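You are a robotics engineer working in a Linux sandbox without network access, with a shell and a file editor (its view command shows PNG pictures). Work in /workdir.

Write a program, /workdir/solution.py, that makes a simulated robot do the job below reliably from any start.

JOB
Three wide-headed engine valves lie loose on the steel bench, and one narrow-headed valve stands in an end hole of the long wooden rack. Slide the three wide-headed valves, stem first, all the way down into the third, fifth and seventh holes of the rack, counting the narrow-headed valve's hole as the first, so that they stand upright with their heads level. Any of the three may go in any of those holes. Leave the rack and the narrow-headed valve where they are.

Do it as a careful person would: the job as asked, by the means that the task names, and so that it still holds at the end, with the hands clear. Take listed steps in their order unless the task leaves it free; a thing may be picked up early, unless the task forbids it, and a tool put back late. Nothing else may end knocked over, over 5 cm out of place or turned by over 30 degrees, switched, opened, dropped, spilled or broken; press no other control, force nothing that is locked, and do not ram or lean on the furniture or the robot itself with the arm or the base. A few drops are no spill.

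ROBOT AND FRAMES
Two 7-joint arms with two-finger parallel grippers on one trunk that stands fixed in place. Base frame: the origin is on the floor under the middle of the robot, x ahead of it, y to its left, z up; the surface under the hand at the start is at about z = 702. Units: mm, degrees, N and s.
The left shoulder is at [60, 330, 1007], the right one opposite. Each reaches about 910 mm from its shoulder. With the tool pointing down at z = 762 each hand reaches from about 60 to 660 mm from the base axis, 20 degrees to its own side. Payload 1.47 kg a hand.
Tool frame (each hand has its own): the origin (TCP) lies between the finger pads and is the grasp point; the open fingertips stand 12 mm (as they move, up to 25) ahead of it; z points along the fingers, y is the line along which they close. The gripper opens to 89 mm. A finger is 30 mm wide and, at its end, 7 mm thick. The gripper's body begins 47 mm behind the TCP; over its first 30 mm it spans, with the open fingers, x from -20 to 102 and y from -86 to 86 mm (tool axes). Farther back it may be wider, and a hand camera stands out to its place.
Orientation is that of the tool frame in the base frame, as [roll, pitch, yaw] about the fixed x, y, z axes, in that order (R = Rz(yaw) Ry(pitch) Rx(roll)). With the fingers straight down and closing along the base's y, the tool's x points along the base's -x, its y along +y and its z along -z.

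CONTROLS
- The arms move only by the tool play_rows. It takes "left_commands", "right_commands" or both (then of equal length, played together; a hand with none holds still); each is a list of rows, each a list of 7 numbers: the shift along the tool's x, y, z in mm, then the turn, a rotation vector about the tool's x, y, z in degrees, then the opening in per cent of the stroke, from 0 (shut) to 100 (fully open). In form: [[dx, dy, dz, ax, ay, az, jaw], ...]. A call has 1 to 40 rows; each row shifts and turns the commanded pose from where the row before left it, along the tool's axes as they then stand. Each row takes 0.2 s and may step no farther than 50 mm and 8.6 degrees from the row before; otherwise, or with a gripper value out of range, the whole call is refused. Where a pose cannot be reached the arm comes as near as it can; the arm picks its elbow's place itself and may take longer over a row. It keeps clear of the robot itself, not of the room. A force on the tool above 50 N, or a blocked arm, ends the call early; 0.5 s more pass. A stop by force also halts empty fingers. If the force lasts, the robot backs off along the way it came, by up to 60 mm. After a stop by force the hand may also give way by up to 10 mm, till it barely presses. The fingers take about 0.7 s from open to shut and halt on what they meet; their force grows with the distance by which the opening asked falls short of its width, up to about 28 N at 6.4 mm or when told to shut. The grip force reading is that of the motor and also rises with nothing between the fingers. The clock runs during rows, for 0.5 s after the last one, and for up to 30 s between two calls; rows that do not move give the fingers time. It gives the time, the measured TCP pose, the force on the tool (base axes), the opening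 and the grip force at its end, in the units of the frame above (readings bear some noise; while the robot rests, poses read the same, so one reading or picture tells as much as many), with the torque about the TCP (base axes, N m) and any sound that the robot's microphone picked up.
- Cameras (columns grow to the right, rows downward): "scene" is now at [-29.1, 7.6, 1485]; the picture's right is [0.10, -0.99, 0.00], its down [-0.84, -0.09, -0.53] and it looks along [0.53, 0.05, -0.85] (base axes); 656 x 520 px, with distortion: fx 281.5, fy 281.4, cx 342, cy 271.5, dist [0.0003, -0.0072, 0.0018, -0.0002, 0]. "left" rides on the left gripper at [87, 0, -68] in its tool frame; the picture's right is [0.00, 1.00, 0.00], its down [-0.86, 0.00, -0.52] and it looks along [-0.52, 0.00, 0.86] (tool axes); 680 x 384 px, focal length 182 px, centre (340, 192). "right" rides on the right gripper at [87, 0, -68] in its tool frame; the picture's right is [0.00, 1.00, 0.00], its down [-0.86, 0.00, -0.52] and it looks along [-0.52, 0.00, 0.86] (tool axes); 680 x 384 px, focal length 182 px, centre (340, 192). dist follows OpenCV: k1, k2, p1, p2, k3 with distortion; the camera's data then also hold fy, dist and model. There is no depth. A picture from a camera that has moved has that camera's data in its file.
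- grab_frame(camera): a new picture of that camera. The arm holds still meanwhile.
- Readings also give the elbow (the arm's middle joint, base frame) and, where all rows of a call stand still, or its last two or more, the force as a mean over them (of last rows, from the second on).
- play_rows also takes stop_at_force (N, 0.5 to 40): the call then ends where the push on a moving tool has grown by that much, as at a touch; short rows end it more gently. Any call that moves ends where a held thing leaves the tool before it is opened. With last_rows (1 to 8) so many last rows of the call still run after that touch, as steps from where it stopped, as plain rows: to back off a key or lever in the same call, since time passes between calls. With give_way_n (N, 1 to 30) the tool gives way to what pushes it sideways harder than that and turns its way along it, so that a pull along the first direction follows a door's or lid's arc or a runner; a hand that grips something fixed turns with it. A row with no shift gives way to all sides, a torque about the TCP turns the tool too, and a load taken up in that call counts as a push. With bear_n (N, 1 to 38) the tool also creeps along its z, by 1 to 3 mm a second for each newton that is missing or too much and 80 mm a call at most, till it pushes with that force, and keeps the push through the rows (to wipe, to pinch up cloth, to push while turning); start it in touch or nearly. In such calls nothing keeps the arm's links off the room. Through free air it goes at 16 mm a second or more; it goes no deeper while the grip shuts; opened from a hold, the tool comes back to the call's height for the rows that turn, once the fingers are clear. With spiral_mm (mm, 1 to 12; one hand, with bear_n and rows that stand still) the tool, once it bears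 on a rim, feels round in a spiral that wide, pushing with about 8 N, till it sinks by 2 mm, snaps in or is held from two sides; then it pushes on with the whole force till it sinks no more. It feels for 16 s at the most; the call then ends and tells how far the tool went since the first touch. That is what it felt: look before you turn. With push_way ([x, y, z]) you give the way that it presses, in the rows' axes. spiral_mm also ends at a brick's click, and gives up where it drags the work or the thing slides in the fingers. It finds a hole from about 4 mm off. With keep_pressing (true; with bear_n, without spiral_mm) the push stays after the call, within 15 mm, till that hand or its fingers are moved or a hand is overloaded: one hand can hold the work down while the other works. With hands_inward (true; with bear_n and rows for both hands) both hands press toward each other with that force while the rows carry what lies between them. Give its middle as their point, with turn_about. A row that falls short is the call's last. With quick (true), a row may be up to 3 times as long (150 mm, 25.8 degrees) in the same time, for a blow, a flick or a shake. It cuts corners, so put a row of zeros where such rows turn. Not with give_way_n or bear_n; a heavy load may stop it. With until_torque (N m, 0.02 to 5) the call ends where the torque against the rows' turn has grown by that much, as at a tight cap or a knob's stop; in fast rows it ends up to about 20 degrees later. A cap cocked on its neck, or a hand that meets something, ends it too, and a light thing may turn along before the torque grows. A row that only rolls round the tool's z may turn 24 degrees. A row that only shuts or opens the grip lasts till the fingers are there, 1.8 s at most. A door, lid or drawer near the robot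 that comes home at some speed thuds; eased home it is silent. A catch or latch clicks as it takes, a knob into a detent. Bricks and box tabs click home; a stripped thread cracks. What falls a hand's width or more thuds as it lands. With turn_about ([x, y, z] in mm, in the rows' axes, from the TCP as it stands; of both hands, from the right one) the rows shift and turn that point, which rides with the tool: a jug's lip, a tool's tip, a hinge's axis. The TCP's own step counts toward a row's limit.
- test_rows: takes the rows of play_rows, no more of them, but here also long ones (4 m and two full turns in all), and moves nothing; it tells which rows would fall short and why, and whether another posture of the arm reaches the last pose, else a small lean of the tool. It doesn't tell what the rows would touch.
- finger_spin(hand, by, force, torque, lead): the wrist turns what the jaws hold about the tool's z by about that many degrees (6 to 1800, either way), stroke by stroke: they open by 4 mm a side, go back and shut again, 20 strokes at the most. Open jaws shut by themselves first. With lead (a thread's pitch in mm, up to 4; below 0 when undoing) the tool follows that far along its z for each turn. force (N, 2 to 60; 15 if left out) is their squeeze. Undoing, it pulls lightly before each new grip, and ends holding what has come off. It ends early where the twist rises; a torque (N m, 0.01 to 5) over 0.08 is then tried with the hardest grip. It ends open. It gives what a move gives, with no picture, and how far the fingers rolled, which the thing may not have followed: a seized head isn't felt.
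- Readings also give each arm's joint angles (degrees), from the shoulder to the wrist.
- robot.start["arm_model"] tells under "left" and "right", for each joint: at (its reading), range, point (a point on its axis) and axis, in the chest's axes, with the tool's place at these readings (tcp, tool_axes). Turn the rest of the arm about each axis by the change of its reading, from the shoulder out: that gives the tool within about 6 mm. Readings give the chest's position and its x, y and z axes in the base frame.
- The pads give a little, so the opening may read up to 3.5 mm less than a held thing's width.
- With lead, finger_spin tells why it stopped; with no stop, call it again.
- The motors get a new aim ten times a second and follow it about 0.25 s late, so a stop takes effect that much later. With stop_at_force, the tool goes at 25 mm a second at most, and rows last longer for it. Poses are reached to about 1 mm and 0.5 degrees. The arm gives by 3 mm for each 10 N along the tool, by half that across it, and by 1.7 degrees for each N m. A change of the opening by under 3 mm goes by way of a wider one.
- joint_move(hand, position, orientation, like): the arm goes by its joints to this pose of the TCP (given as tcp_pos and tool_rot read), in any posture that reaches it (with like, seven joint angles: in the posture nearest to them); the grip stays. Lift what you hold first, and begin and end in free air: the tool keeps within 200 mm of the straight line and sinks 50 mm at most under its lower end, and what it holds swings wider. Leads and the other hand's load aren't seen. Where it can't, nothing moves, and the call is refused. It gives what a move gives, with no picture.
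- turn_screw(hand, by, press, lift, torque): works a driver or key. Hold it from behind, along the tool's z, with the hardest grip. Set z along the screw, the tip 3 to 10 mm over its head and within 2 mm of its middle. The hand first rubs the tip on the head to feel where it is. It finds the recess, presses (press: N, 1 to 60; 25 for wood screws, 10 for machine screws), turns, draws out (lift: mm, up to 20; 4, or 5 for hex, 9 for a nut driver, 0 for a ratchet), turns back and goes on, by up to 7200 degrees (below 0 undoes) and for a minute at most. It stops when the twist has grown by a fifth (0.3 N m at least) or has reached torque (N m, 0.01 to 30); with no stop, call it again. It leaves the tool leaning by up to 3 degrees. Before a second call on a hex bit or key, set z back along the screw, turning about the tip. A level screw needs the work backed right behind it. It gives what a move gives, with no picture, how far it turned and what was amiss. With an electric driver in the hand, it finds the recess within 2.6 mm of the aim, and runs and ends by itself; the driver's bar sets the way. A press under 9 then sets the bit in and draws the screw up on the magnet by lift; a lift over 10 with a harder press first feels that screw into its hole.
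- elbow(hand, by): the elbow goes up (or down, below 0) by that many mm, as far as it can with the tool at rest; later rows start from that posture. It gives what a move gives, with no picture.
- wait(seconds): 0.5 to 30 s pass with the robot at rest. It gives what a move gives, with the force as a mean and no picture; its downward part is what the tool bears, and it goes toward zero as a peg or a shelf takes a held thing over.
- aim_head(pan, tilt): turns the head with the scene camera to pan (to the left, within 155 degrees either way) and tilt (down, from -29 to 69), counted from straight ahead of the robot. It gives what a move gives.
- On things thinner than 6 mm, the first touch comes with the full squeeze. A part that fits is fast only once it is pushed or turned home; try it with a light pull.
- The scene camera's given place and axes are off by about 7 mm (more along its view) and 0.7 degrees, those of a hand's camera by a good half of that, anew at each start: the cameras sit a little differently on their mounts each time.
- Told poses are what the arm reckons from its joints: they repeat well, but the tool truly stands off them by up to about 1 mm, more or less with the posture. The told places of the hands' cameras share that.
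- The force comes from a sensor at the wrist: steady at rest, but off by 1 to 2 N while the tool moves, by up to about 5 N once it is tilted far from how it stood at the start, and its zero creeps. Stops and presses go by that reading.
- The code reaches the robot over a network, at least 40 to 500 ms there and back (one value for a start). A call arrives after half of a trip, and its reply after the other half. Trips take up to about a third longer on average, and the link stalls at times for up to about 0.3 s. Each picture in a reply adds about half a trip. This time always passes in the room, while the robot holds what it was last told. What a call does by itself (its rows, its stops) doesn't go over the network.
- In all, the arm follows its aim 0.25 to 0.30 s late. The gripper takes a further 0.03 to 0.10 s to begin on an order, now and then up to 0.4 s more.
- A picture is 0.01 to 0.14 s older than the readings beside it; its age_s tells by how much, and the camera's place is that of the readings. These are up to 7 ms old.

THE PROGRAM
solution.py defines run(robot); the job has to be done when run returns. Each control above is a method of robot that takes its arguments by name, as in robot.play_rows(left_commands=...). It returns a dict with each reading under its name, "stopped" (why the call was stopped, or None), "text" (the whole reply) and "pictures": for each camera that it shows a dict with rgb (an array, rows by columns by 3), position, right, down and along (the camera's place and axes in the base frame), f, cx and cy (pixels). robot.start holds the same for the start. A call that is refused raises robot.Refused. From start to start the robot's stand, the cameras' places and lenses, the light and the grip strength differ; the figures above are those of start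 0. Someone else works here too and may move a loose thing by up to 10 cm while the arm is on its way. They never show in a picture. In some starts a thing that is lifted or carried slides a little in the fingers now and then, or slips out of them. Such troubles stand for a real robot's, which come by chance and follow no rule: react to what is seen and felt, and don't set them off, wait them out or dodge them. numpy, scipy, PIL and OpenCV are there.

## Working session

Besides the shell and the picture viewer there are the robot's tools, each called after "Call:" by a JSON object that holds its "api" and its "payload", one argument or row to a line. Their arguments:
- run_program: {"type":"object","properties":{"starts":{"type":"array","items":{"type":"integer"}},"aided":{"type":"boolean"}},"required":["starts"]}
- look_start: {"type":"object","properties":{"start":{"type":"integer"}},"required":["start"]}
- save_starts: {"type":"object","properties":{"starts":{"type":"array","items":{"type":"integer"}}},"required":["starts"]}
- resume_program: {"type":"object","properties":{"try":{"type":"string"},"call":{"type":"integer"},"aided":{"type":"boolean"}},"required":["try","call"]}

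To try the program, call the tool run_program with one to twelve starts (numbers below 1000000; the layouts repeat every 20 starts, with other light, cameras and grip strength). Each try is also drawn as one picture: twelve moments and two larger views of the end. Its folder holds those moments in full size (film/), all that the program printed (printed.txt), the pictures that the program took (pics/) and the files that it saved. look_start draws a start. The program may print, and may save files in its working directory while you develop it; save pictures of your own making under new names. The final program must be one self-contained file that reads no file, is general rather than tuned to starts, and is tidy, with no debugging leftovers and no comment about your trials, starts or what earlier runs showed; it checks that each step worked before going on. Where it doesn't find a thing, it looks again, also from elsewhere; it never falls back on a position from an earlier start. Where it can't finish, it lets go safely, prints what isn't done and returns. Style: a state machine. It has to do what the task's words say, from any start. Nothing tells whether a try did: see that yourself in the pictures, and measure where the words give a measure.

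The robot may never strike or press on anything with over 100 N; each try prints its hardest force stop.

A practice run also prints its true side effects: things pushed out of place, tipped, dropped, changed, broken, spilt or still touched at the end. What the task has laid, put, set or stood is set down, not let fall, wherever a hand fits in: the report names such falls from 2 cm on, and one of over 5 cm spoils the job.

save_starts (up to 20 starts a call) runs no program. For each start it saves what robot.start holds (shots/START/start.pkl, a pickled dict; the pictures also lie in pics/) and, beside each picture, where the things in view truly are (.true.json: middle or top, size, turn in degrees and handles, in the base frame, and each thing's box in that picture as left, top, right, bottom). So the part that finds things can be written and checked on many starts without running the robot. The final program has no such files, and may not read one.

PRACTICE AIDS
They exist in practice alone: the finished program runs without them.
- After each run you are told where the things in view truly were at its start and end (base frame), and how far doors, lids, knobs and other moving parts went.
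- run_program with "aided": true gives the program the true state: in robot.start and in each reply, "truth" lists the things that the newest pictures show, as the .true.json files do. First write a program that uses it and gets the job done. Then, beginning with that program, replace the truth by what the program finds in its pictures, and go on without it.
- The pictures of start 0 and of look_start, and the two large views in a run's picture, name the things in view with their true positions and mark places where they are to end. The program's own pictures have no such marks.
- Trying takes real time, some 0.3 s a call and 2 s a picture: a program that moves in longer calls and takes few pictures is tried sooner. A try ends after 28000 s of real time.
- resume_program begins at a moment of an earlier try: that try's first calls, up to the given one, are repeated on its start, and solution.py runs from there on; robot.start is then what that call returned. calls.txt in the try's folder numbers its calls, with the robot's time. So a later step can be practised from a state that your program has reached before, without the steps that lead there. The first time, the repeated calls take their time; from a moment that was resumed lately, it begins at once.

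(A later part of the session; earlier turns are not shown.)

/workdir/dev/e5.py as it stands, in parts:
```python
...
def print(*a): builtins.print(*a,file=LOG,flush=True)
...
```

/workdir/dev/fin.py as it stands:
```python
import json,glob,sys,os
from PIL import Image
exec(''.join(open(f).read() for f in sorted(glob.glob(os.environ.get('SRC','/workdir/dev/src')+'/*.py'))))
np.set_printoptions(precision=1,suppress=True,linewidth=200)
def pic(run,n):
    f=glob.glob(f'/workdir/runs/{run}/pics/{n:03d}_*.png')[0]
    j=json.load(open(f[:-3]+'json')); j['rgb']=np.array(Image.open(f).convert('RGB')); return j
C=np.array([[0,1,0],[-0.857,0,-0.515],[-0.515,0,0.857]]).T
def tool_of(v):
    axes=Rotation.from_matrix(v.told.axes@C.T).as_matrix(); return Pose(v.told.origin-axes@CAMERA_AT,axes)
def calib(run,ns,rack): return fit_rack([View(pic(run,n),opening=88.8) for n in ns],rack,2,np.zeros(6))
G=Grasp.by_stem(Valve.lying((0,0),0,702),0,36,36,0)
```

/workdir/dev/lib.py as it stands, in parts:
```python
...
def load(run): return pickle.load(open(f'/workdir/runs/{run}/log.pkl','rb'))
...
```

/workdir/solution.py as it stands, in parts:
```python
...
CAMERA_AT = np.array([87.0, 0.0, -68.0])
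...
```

Call:
{"api": "run_program", "payload": {
  "starts": [141,142,143,144,145]
}}

```text
start 141: the program ran to its end; ended at 231 s after 115 calls; force stops 0; side effects: none; picture: runs/044_start141/film.png
truly, at the start (base frame, mm): inlet valve middle [404.0, 167.0, 714.0], turned -64.0 degrees; rack hole 3 top [530.0, 120.0, 710.0], turned 180.0 degrees; inlet valve middle [404.0, 47.0, 714.0], turned -64.0 degrees; rack hole 5 top [530.0, 24.0, 710.0], turned 180.0 degrees; inlet valve middle [404.0, -73.0, 714.0], turned -64.0 degrees; rack hole 7 top [530.0, -72.0, 710.0], turned 180.0 degrees; exhaust valve middle [530.0, 216.0, 775.0], turned 180.0 degrees; cream rag middle [802.0, -121.0, 838.0], its own corners [[813.0, -70.0, 820.0], [744.0, -95.0, 843.0], [789.0, -161.0, 815.0], [851.0, -125.0, 834.0]], 53% lying open; second valve guide middle [832.0, -169.0, 839.0], slid to 0.0 (shut 0.0, open 1.0); third valve guide middle [837.0, -218.0, 839.0], slid to 0.0 (shut 0.0, open 1.0); fourth valve guide middle [843.0, -266.0, 839.0], slid to 0.0 (shut 0.0, open 1.0); wooden valve rack middle [530.0, 48.0, 727.0], turned 180.0 degrees; fifth valve guide middle [848.0, -315.0, 839.0], slid to 0.0 (shut 0.0, open 1.0); cylinder head middle [854.0, -285.0, 806.0], turned -174.0 degrees; cam bearing cap middle [613.0, 209.0, 713.0], turned 179.0 degrees; cam bearing cap middle [617.0, 167.0, 713.0], turned 179.0 degrees
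truly, at the end (base frame, mm): inlet valve middle [531.0, 119.0, 775.0], turned 179.0 degrees; rack hole 3 top [530.0, 120.0, 710.0], turned 180.0 degrees; inlet valve middle [531.0, 25.0, 775.0], turned 175.0 degrees; rack hole 5 top [530.0, 24.0, 710.0], turned 180.0 degrees; inlet valve middle [531.0, -73.0, 775.0], turned 147.0 degrees; rack hole 7 top [530.0, -72.0, 710.0], turned 180.0 degrees; exhaust valve middle [530.0, 216.0, 775.0], turned 180.0 degrees; wooden valve rack middle [530.0, 48.0, 727.0], turned 180.0 degrees; cam bearing cap middle [615.0, 125.0, 713.0], turned 180.0 degrees; cam bearing cap middle [617.0, 167.0, 713.0], turned 179.0 degrees; cam bearing cap middle [613.0, 209.0, 713.0], turned 179.0 degrees; cam bearing cap middle [618.0, 251.0, 713.0], turned -179.0 degrees; wire hook middle [610.0, -525.0, 704.0], turned -155.0 degrees; cam bearing cap middle [616.0, 293.0, 713.0], turned -178.0 degrees; spring retainer middle [720.0, 192.0, 710.0], turned 180.0 degrees; cream rag middle [802.0, -121.0, 838.0], its own corners [[813.0, -70.0, 820.0], [744.0, -95.0, 843.0], [789.0, -161.0, 815.0], [851.0, -125.0, 834.0]], 53% lying open
truly, parts that move: second valve guide slides from 0 (shut) to 1 (open) mm: 0 at the start, 0 to 0 on the way, 0 at the end; third valve guide slides from 0 (shut) to 1 (open) mm: 0 at the start, 0 to 0 on the way, 0 at the end; fourth valve guide slides from 0 (shut) to 1 (open) mm: 0 at the start, 0 to 0 on the way, 0 at the end; fifth valve guide slides from 0 (shut) to 1 (open) mm: 0 at the start, 0 to 0 on the way, 0 at the end
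Done: the three wide-headed valves stand in holes 3, 5 and 7.

start 142: the program ran to its end; ended at 240 s after 116 calls; force stops 0; side effects: none; picture: runs/044_start142/film.png
truly, at the start (base frame, mm): inlet valve middle [354.0, 117.0, 714.0], turned -64.0 degrees; rack hole 3 top [480.0, 70.0, 710.0], turned 180.0 degrees; inlet valve middle [354.0, -3.0, 714.0], turned -64.0 degrees; rack hole 5 top [480.0, -26.0, 710.0], turned 180.0 degrees; inlet valve middle [354.0, -123.0, 714.0], turned -64.0 degrees; rack hole 7 top [480.0, -122.0, 710.0], turned 180.0 degrees; exhaust valve middle [480.0, 166.0, 775.0], turned 180.0 degrees; cream rag middle [752.0, -171.0, 838.0], its own corners [[763.0, -120.0, 820.0], [694.0, -145.0, 843.0], [739.0, -211.0, 815.0], [801.0, -175.0, 834.0]], 53% lying open; second valve guide middle [782.0, -219.0, 839.0], slid to 0.0 (shut 0.0, open 1.0); third valve guide middle [787.0, -268.0, 839.0], slid to 0.0 (shut 0.0, open 1.0); fourth valve guide middle [793.0, -316.0, 839.0], slid to 0.0 (shut 0.0, open 1.0); wooden valve rack middle [480.0, -2.0, 727.0], turned 180.0 degrees; fifth valve guide middle [798.0, -365.0, 839.0], slid to 0.0 (shut 0.0, open 1.0); cylinder head middle [804.0, -335.0, 806.0], turned -174.0 degrees; cam bearing cap middle [563.0, 159.0, 713.0], turned 179.0 degrees; cam bearing cap middle [568.0, 201.0, 713.0], turned -179.0 degrees
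truly, at the end (base frame, mm): inlet valve middle [481.0, 71.0, 775.0], turned 178.0 degrees; rack hole 3 top [480.0, 70.0, 710.0], turned 180.0 degrees; inlet valve middle [480.0, -27.0, 775.0], turned 148.0 degrees; inlet valve middle [480.0, -122.0, 775.0], turned 148.0 degrees; rack hole 7 top [480.0, -122.0, 710.0], turned 180.0 degrees; exhaust valve middle [480.0, 166.0, 775.0], turned 180.0 degrees; wooden valve rack middle [480.0, -2.0, 727.0], turned 180.0 degrees; wire brush middle [530.0, 525.0, 722.0], turned -90.0 degrees; cam bearing cap middle [565.0, 75.0, 713.0], turned 180.0 degrees; cam bearing cap middle [567.0, 117.0, 713.0], turned 179.0 degrees; valve stem seal middle [534.0, 344.0, 712.0], turned 180.0 degrees; cam bearing cap middle [563.0, 159.0, 713.0], turned 179.0 degrees; valve stem seal middle [549.0, 320.0, 712.0], turned 180.0 degrees; valve stem seal middle [565.0, 344.0, 712.0], turned 180.0 degrees; valve stem seal middle [534.0, 296.0, 712.0], turned 180.0 degrees; seal tray middle [565.0, 320.0, 709.0], turned 180.0 degrees
truly, parts that move: second valve guide slides from 0 (shut) to 1 (open) mm: 0 at the start, 0 to 0 on the way, 0 at the end; third valve guide slides from 0 (shut) to 1 (open) mm: 0 at the start, 0 to 0 on the way, 0 at the end; fourth valve guide slides from 0 (shut) to 1 (open) mm: 0 at the start, 0 to 0 on the way, 0 at the end; fifth valve guide slides from 0 (shut) to 1 (open) mm: 0 at the start, 0 to 0 on the way, 0 at the end
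Done: the three wide-headed valves stand in holes 3, 5 and 7.

start 143: the program ran to its end; ended at 277 s after 128 calls; force stops 0; side effects: none; picture: runs/044_start143/film.png
truly, at the start (base frame, mm): inlet valve middle [354.0, 67.0, 714.0], turned -64.0 degrees; rack hole 3 top [480.0, 20.0, 710.0], turned 180.0 degrees; inlet valve middle [354.0, -53.0, 714.0], turned -64.0 degrees; rack hole 5 top [480.0, -76.0, 710.0], turned 180.0 degrees; inlet valve middle [354.0, -173.0, 714.0], turned -64.0 degrees; rack hole 7 top [480.0, -172.0, 710.0], turned 180.0 degrees; exhaust valve middle [480.0, 116.0, 775.0], turned 180.0 degrees; cam bearing cap middle [563.0, 109.0, 713.0], turned 179.0 degrees; cam bearing cap middle [568.0, 151.0, 713.0], turned -179.0 degrees; cam bearing cap middle [567.0, 67.0, 713.0], turned 179.0 degrees; cam bearing cap middle [565.0, 193.0, 713.0], turned -178.0 degrees; cam bearing cap middle [565.0, 25.0, 713.0], turned 180.0 degrees; valve stem seal middle [534.0, 246.0, 712.0], turned 180.0 degrees; wooden valve rack middle [480.0, -52.0, 727.0], turned 180.0 degrees; valve stem seal middle [565.0, 246.0, 712.0], turned 180.0 degrees; valve stem seal middle [549.0, 270.0, 712.0], turned 180.0 degrees
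truly, at the end (base frame, mm): inlet valve middle [479.0, 20.0, 775.0], turned 178.0 degrees; rack hole 3 top [480.0, 20.0, 710.0], turned 180.0 degrees; inlet valve middle [480.0, -76.0, 775.0], turned 147.0 degrees; inlet valve middle [479.0, -174.0, 775.0], turned 147.0 degrees; rack hole 7 top [480.0, -172.0, 710.0], turned 180.0 degrees; exhaust valve middle [480.0, 116.0, 775.0], turned 180.0 degrees; wooden valve rack middle [480.0, -52.0, 727.0], turned 180.0 degrees; wire brush middle [530.0, 475.0, 722.0], turned -90.0 degrees; cam bearing cap middle [565.0, 25.0, 713.0], turned 180.0 degrees; cam bearing cap middle [567.0, 67.0, 713.0], turned 179.0 degrees; cam bearing cap middle [563.0, 109.0, 713.0], turned 179.0 degrees; valve stem seal middle [534.0, 294.0, 712.0], turned 180.0 degrees; paint brush middle [600.0, 480.0, 710.0], turned -88.0 degrees; valve stem seal middle [565.0, 294.0, 712.0], turned 180.0 degrees; valve stem seal middle [549.0, 270.0, 712.0], turned 180.0 degrees; cam bearing cap middle [568.0, 151.0, 713.0], turned -179.0 degrees
truly, parts that move: fourth valve guide slides from 0 (shut) to 1 (open) mm: 0 at the start, 0 to 0 on the way, 0 at the end; fifth valve guide slides from 0 (shut) to 1 (open) mm: 0 at the start, 0 to 0 on the way, 0 at the end; third valve guide slides from 0 (shut) to 1 (open) mm: 0 at the start, 0 to 0 on the way, 0 at the end; sixth valve guide slides from 0 (shut) to 1 (open) mm: 0 at the start, 0 to 0 on the way, 0 at the end; second valve guide slides from 0 (shut) to 1 (open) mm: 0 at the start, 0 to 0 on the way, 0 at the end
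Done: the three wide-headed valves stand in holes 3, 5 and 7.

start 144: the program ran to its end; ended at 242 s after 119 calls; force stops 0; side effects: none; picture: runs/044_start144/film.png
truly, at the start (base frame, mm): inlet valve middle [404.0, 167.0, 714.0], turned -64.0 degrees; rack hole 3 top [530.0, 120.0, 710.0], turned 180.0 degrees; inlet valve middle [404.0, 47.0, 714.0], turned -64.0 degrees; rack hole 5 top [530.0, 24.0, 710.0], turned 180.0 degrees; inlet valve middle [404.0, -73.0, 714.0], turned -64.0 degrees; rack hole 7 top [530.0, -72.0, 710.0], turned 180.0 degrees; exhaust valve middle [530.0, 216.0, 775.0], turned 180.0 degrees; cam bearing cap middle [613.0, 209.0, 713.0], turned 179.0 degrees; cam bearing cap middle [618.0, 251.0, 713.0], turned -179.0 degrees; cam bearing cap middle [616.0, 293.0, 713.0], turned -178.0 degrees; valve stem seal middle [584.0, 346.0, 712.0], turned 180.0 degrees; cam bearing cap middle [617.0, 167.0, 713.0], turned 179.0 degrees; valve stem seal middle [615.0, 346.0, 712.0], turned 180.0 degrees; cam bearing cap middle [615.0, 125.0, 713.0], turned 180.0 degrees; valve stem seal middle [599.0, 370.0, 712.0], turned 180.0 degrees; wooden valve rack middle [530.0, 48.0, 727.0], turned 180.0 degrees
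truly, at the end (base frame, mm): inlet valve middle [530.0, 121.0, 775.0], turned 178.0 degrees; rack hole 3 top [530.0, 120.0, 710.0], turned 180.0 degrees; inlet valve middle [531.0, 24.0, 775.0], turned -178.0 degrees; rack hole 5 top [530.0, 24.0, 710.0], turned 180.0 degrees; inlet valve middle [531.0, -74.0, 775.0], turned 147.0 degrees; rack hole 7 top [530.0, -72.0, 710.0], turned 180.0 degrees; exhaust valve middle [530.0, 216.0, 775.0], turned 180.0 degrees; wooden valve rack middle [530.0, 48.0, 727.0], turned 180.0 degrees; cam bearing cap middle [615.0, 125.0, 713.0], turned 180.0 degrees; cam bearing cap middle [617.0, 167.0, 713.0], turned 179.0 degrees; cam bearing cap middle [613.0, 209.0, 713.0], turned 179.0 degrees; cam bearing cap middle [618.0, 251.0, 713.0], turned -179.0 degrees; wire hook middle [610.0, -525.0, 704.0], turned -155.0 degrees; cam bearing cap middle [616.0, 293.0, 713.0], turned -178.0 degrees; spring retainer middle [720.0, 192.0, 710.0], turned 180.0 degrees; cream rag middle [802.0, -121.0, 838.0], its own corners [[813.0, -70.0, 820.0], [744.0, -95.0, 843.0], [789.0, -161.0, 815.0], [851.0, -125.0, 834.0]], 53% lying open
truly, parts that move: third valve guide slides from 0 (shut) to 1 (open) mm: 0 at the start, 0 to 0 on the way, 0 at the end; fourth valve guide slides from 0 (shut) to 1 (open) mm: 0 at the start, 0 to 0 on the way, 0 at the end
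Done: the three wide-headed valves stand in holes 3, 5 and 7.

start 145: the program ran to its end; ended at 356 s after 160 calls; force stops 0; side effects: none; picture: runs/044_start145/film.png
truly, at the start (base frame, mm): inlet valve middle [354.0, 117.0, 714.0], turned -64.0 degrees; rack hole 3 top [480.0, 70.0, 710.0], turned 180.0 degrees; inlet valve middle [354.0, -3.0, 714.0], turned -64.0 degrees; rack hole 5 top [480.0, -26.0, 710.0], turned 180.0 degrees; inlet valve middle [354.0, -123.0, 714.0], turned -64.0 degrees; rack hole 7 top [480.0, -122.0, 710.0], turned 180.0 degrees; exhaust valve middle [480.0, 166.0, 775.0], turned 180.0 degrees; cam bearing cap middle [566.0, 243.0, 713.0], turned -178.0 degrees; cam bearing cap middle [568.0, 201.0, 713.0], turned -179.0 degrees; valve stem seal middle [534.0, 296.0, 712.0], turned 180.0 degrees; cam bearing cap middle [563.0, 159.0, 713.0], turned 179.0 degrees; valve stem seal middle [565.0, 296.0, 712.0], turned 180.0 degrees; valve stem seal middle [549.0, 320.0, 712.0], turned 180.0 degrees; valve stem seal middle [596.0, 296.0, 712.0], turned 180.0 degrees; valve stem seal middle [581.0, 320.0, 712.0], turned 180.0 degrees; cam bearing cap middle [567.0, 117.0, 713.0], turned 179.0 degrees
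truly, at the end (base frame, mm): inlet valve middle [480.0, 69.0, 775.0], turned -143.0 degrees; rack hole 3 top [480.0, 70.0, 710.0], turned -180.0 degrees; inlet valve middle [480.0, -27.0, 775.0], turned 147.0 degrees; inlet valve middle [482.0, -122.0, 775.0], turned -42.0 degrees; rack hole 7 top [481.0, -122.0, 710.0], turned -180.0 degrees; exhaust valve middle [480.0, 166.0, 775.0], turned -180.0 degrees; wooden valve rack middle [480.0, -2.0, 727.0], turned -180.0 degrees; wire brush middle [530.0, 525.0, 722.0], turned -90.0 degrees; cam bearing cap middle [565.0, 75.0, 713.0], turned 180.0 degrees; cam bearing cap middle [567.0, 117.0, 713.0], turned 179.0 degrees; valve stem seal middle [534.0, 344.0, 712.0], turned 180.0 degrees; cam bearing cap middle [563.0, 159.0, 713.0], turned 179.0 degrees; valve stem seal middle [549.0, 320.0, 712.0], turned 180.0 degrees; valve stem seal middle [565.0, 344.0, 712.0], turned 180.0 degrees; valve stem seal middle [534.0, 296.0, 712.0], turned 180.0 degrees; seal tray middle [565.0, 320.0, 709.0], turned 180.0 degrees
truly, parts that move: fifth valve guide slides from 0 (shut) to 1 (open) mm: 0 at the start, 0 to 0 on the way, 0 at the end; fourth valve guide slides from 0 (shut) to 1 (open) mm: 0 at the start, 0 to 0 on the way, 0 at the end; second valve guide slides from 0 (shut) to 1 (open) mm: 0 at the start, 0 to 0 on the way, 0 at the end; third valve guide slides from 0 (shut) to 1 (open) mm: 0 at the start, 0 to 0 on the way, 0 at the end; sixth valve guide slides from 0 (shut) to 1 (open) mm: 0 at the start, 0 to 0 on the way, 0 at the end
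Done: the three wide-headed valves stand in holes 3, 5 and 7.
```

```bash
cd /workdir/dev; cat > t_sum.py <<'EOF'
exec(open('/workdir/dev/fin.py').read())
for run in sorted(glob.glob('/workdir/runs/04[34]_start*')):
    out=[]
    fs=sorted(glob.glob(run+'/pics/*.png'),key=lambda f:int(os.path.basename(f).split('_')[0]))
    for f in fs:
        b=os.path.basename(f); n=int(b.split('_')[0])
        if 'scene' in f or n==0: continue
        j=json.load(open(f[:-3]+'json'))
        axes=np.column_stack([j['right'],j['down'],j['along']]); A=Rotation.from_matrix(axes@C.T).as_matrix()
        o=np.array(j['position'])-A@CAMERA_AT
        if A[2,2]<-.8: k='.' if o[2]>940 else 'S' if o[2]>860 else 'i' if o[2]>760 else f' G{n}({o[0]:.0f},{o[1]:.0f})'
        else: k='f' if o[0]<425 else 'o' if o[2]>850 else 's'
        out.append(k)
    print(os.path.basename(run),''.join(out))
EOF
python3 t_sum.py; cmp ../solution.py final_v9.py && echo same
```

```text
043_start136 ....i G36(323,116)foossS.....i G104(324,-124)fooss.i G136(324,-4)fooss.
043_start137 ....i G35(324,-124)fooss.i G69(324,-5)fooss......i G123(324,116)fooss.
043_start138 ....i G37(325,-124)fooss.i G72(325,-4)foossS.....i G137(324,117)fooss.
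043_start139 ....i G36(323,117)fooss.....i G89(324,-124)fooss.i G121(324,-5).S.i G163(355,-90).i G180(392,-49)fooss.
043_start140 ....i G37(324,-174)fooss.i G73(325,-54)fooss.....i G122(324,68)fooss.
044_start141 ....i G35(374,165)fooss.i G70(374,45)fooss.....i G119(375,-75)fooss.
044_start142 ....i G36(326,-123)fooss.i G71(326,-4)fooss.....i G120(324,117)fooss.
044_start143 ....i G36(326,-173)fooss.i G72(326,-54)fooss.....i G121(327,69)foossS.
044_start144 ....i G38(374,169)foossSi G78(373,49)fooss.....i G127(378,-75)foss.
044_start145 ....i G34(325,-125).i G53(363,-133).i G73(418,-148)fooss.i G105(325,-4)fooss.....i G154(324,116).i G171(340,125)fooss.
same
```

View /workdir/runs/044_start145/film.png

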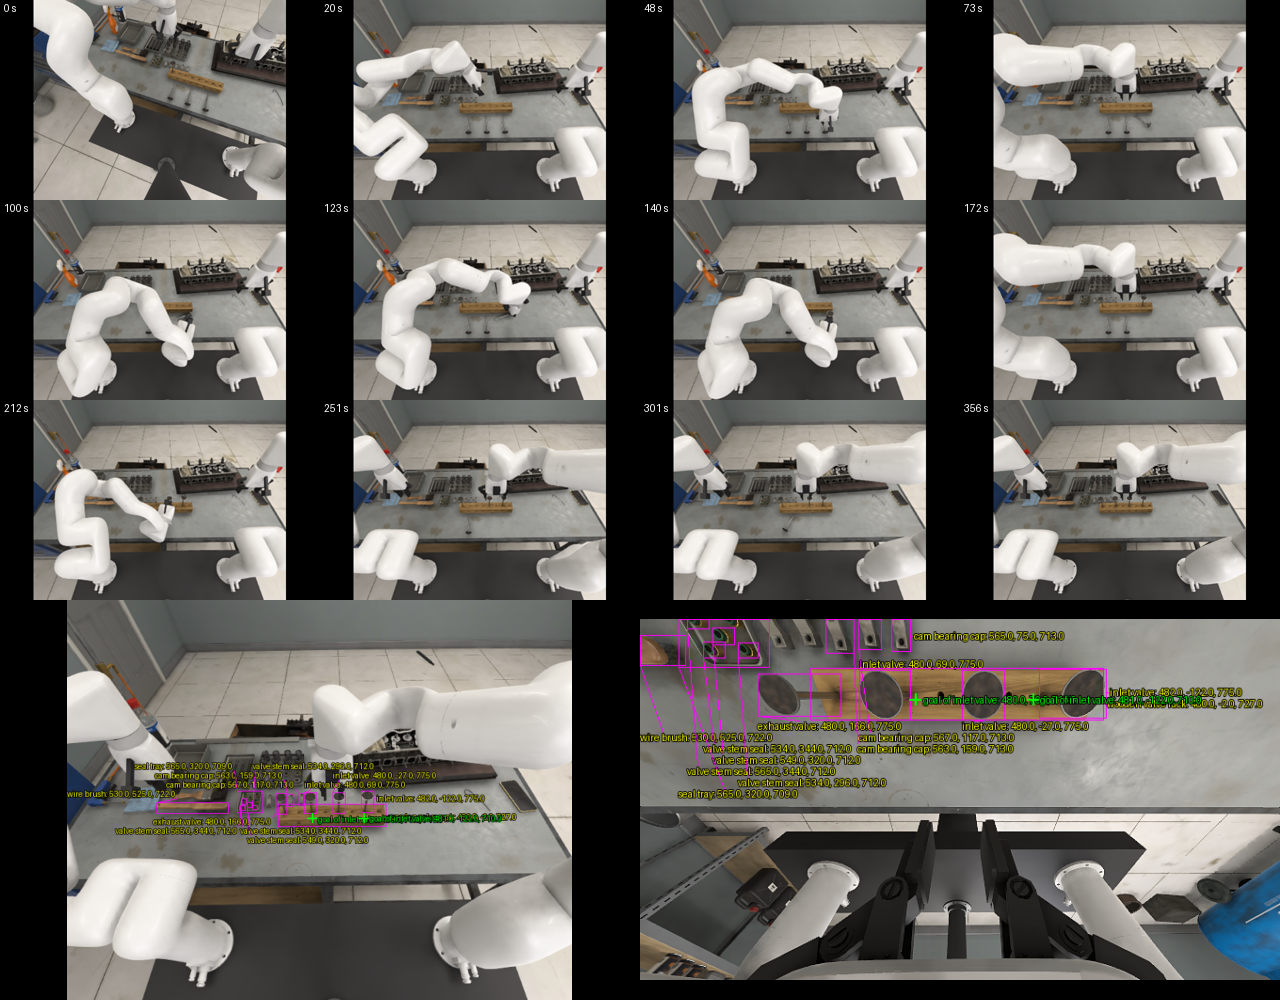

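```bash
cd /workdir/runs; for d in 043_start139 044_start145 043_start136; do echo == $d; awk 'NR>=20{printf "%s%.1f ", substr($4,1,1), $2-p} {p=$2}' $d/calls.txt; echo; done; cd /workdir; python3 -c "import ast;ast.parse(open('solution.py').read());print('ok')"; grep -nE "open\(['\"]|pickle|truth|imwrite" solution.py
```

```text
== 043_start139
g0.2 p5.9 j3.7 p1.0 t0.2 p7.7 g0.2 t2.3 p4.9 g0.2 p1.7 p7.5 g0.2 p3.4 g0.2 p1.6 g0.2 p6.5 p1.2 g0.1 p2.5 p1.7 g0.3 p2.2 p2.0 j3.2 p1.0 g0.2 j11.4 p1.0 p1.2 j2.4 p1.0 g0.2 j3.3 p1.0 g0.2 j3.1 p1.0 g0.2 j2.0 p1.0 g0.2 p7.6 j3.7 p0.9 t0.2 p7.7 g0.2 t5.1 p4.9 g0.2 p1.7 p7.3 g0.3 p3.3 g0.2 p1.6 g0.2 p6.6 p1.1 g0.2 p2.7 p1.7 g0.2 p2.2 p2.0 j3.2 p1.0 g0.3 p7.7 j3.5 p1.0 t0.2 p7.7 g0.2 t2.6 p5.0 g0.2 p1.7 p7.4 p1.1 p2.0 j3.7 p0.9 g0.2 p9.4 j1.9 p0.9 t0.3 p4.8 g0.2 p6.3 j5.2 p0.9 t0.5 p10.1 p1.5 p4.8 p2.1 p1.4 p2.0 p2.1 j5.2 p1.0 g0.2 p7.3 j2.2 p1.0 t0.1 p7.7 g0.2 t2.8 p4.9 g0.3 p1.4 p5.1 p2.2 j3.1 p0.9 g0.3 p7.7 j2.3 p0.9 t0.3 p7.7 g0.2 t3.8 p4.9 g0.3 p1.7 p6.1 g0.3 p3.4 g0.2 p1.6 g0.2 p6.5 p1.2 g0.2 p2.2 p1.8 g0.2 p2.3 p1.9 j3.3 p1.0 g0.2 
== 044_start145
p7.5 j3.7 p0.9 t0.1 p7.6 g0.1 t3.2 p4.9 g0.1 p1.7 p3.2 p2.3 j2.3 p0.8 g0.2 p6.2 j2.7 p0.9 t0.2 p7.6 g0.1 t2.7 p4.9 g0.2 p1.8 p5.7 p1.9 j3.1 p0.9 g0.1 p6.8 j1.7 p0.9 t0.1 p7.6 g0.1 t4.3 p4.9 g0.1 p1.4 p6.5 g0.1 p3.4 g0.1 p1.5 g0.1 p6.2 p1.1 g0.1 p2.2 p1.7 g0.1 p2.2 p1.9 j3.3 p0.9 g0.1 p6.6 j3.5 p0.9 t0.1 p7.7 g0.1 t2.5 p4.9 g0.2 p1.7 p7.3 g0.1 p3.3 g0.2 p1.5 g0.2 p6.2 p1.1 g0.1 p2.4 p1.7 g0.1 p2.2 p1.9 j3.6 p0.9 g0.2 j10.9 p0.9 p1.1 j3.3 p0.9 g0.1 j3.6 p0.9 g0.2 j2.7 p0.9 g0.1 j1.5 p0.9 g0.2 p6.6 j3.7 p0.9 t0.1 p7.6 g0.2 t4.5 p4.9 g0.2 p1.6 p2.6 p2.3 j2.7 p1.0 g0.1 p7.4 j3.3 p0.9 t0.1 p7.7 g0.1 t2.7 p4.9 g0.4 p1.6 p6.8 g0.1 p3.3 g0.1 p1.5 g0.2 p6.6 p1.1 g0.1 p2.8 p1.7 g0.1 p2.1 p2.0 j3.2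 p1.0 g0.1 
== 043_start136
g0.1 p8.2 j3.7 p0.9 t0.1 p7.5 g0.2 t2.8 p4.9 g0.1 p1.6 p7.4 g0.2 p3.1 g0.2 p1.4 g0.1 p6.3 p1.0 g0.2 p2.4 p1.8 g0.2 p2.0 p1.9 p1.4 j6.6 p0.9 t0.1 p1.6 g0.1 p3.4 p1.4 p1.7 p1.3 p1.1 p1.6 p1.9 j4.5 p0.8 g0.1 j11.0 p0.8 p1.1 j2.3 p0.9 g0.1 j3.1 p0.8 g0.1 j3.0 p0.8 g0.1 j1.4 p0.8 g0.1 p7.1 j3.6 p0.8 t0.1 p7.6 g0.1 t3.1 p4.9 g0.1 p1.6 p7.2 g0.2 p3.3 g0.1 p1.4 g0.2 p6.3 p1.0 g0.2 p2.5 p1.6 g0.1 p2.1 p2.1 j3.1 p0.9 g0.1 p7.4 j3.5 p0.8 t0.1 p7.6 g0.2 t2.8 p4.8 g0.1 p1.6 p7.3 g0.1 p3.2 g0.1 p1.5 g0.1 p6.3 p1.1 g0.1 p2.5 p1.6 g0.1 p2.1 p1.8 j3.7 p0.8 g0.1 
ok
```

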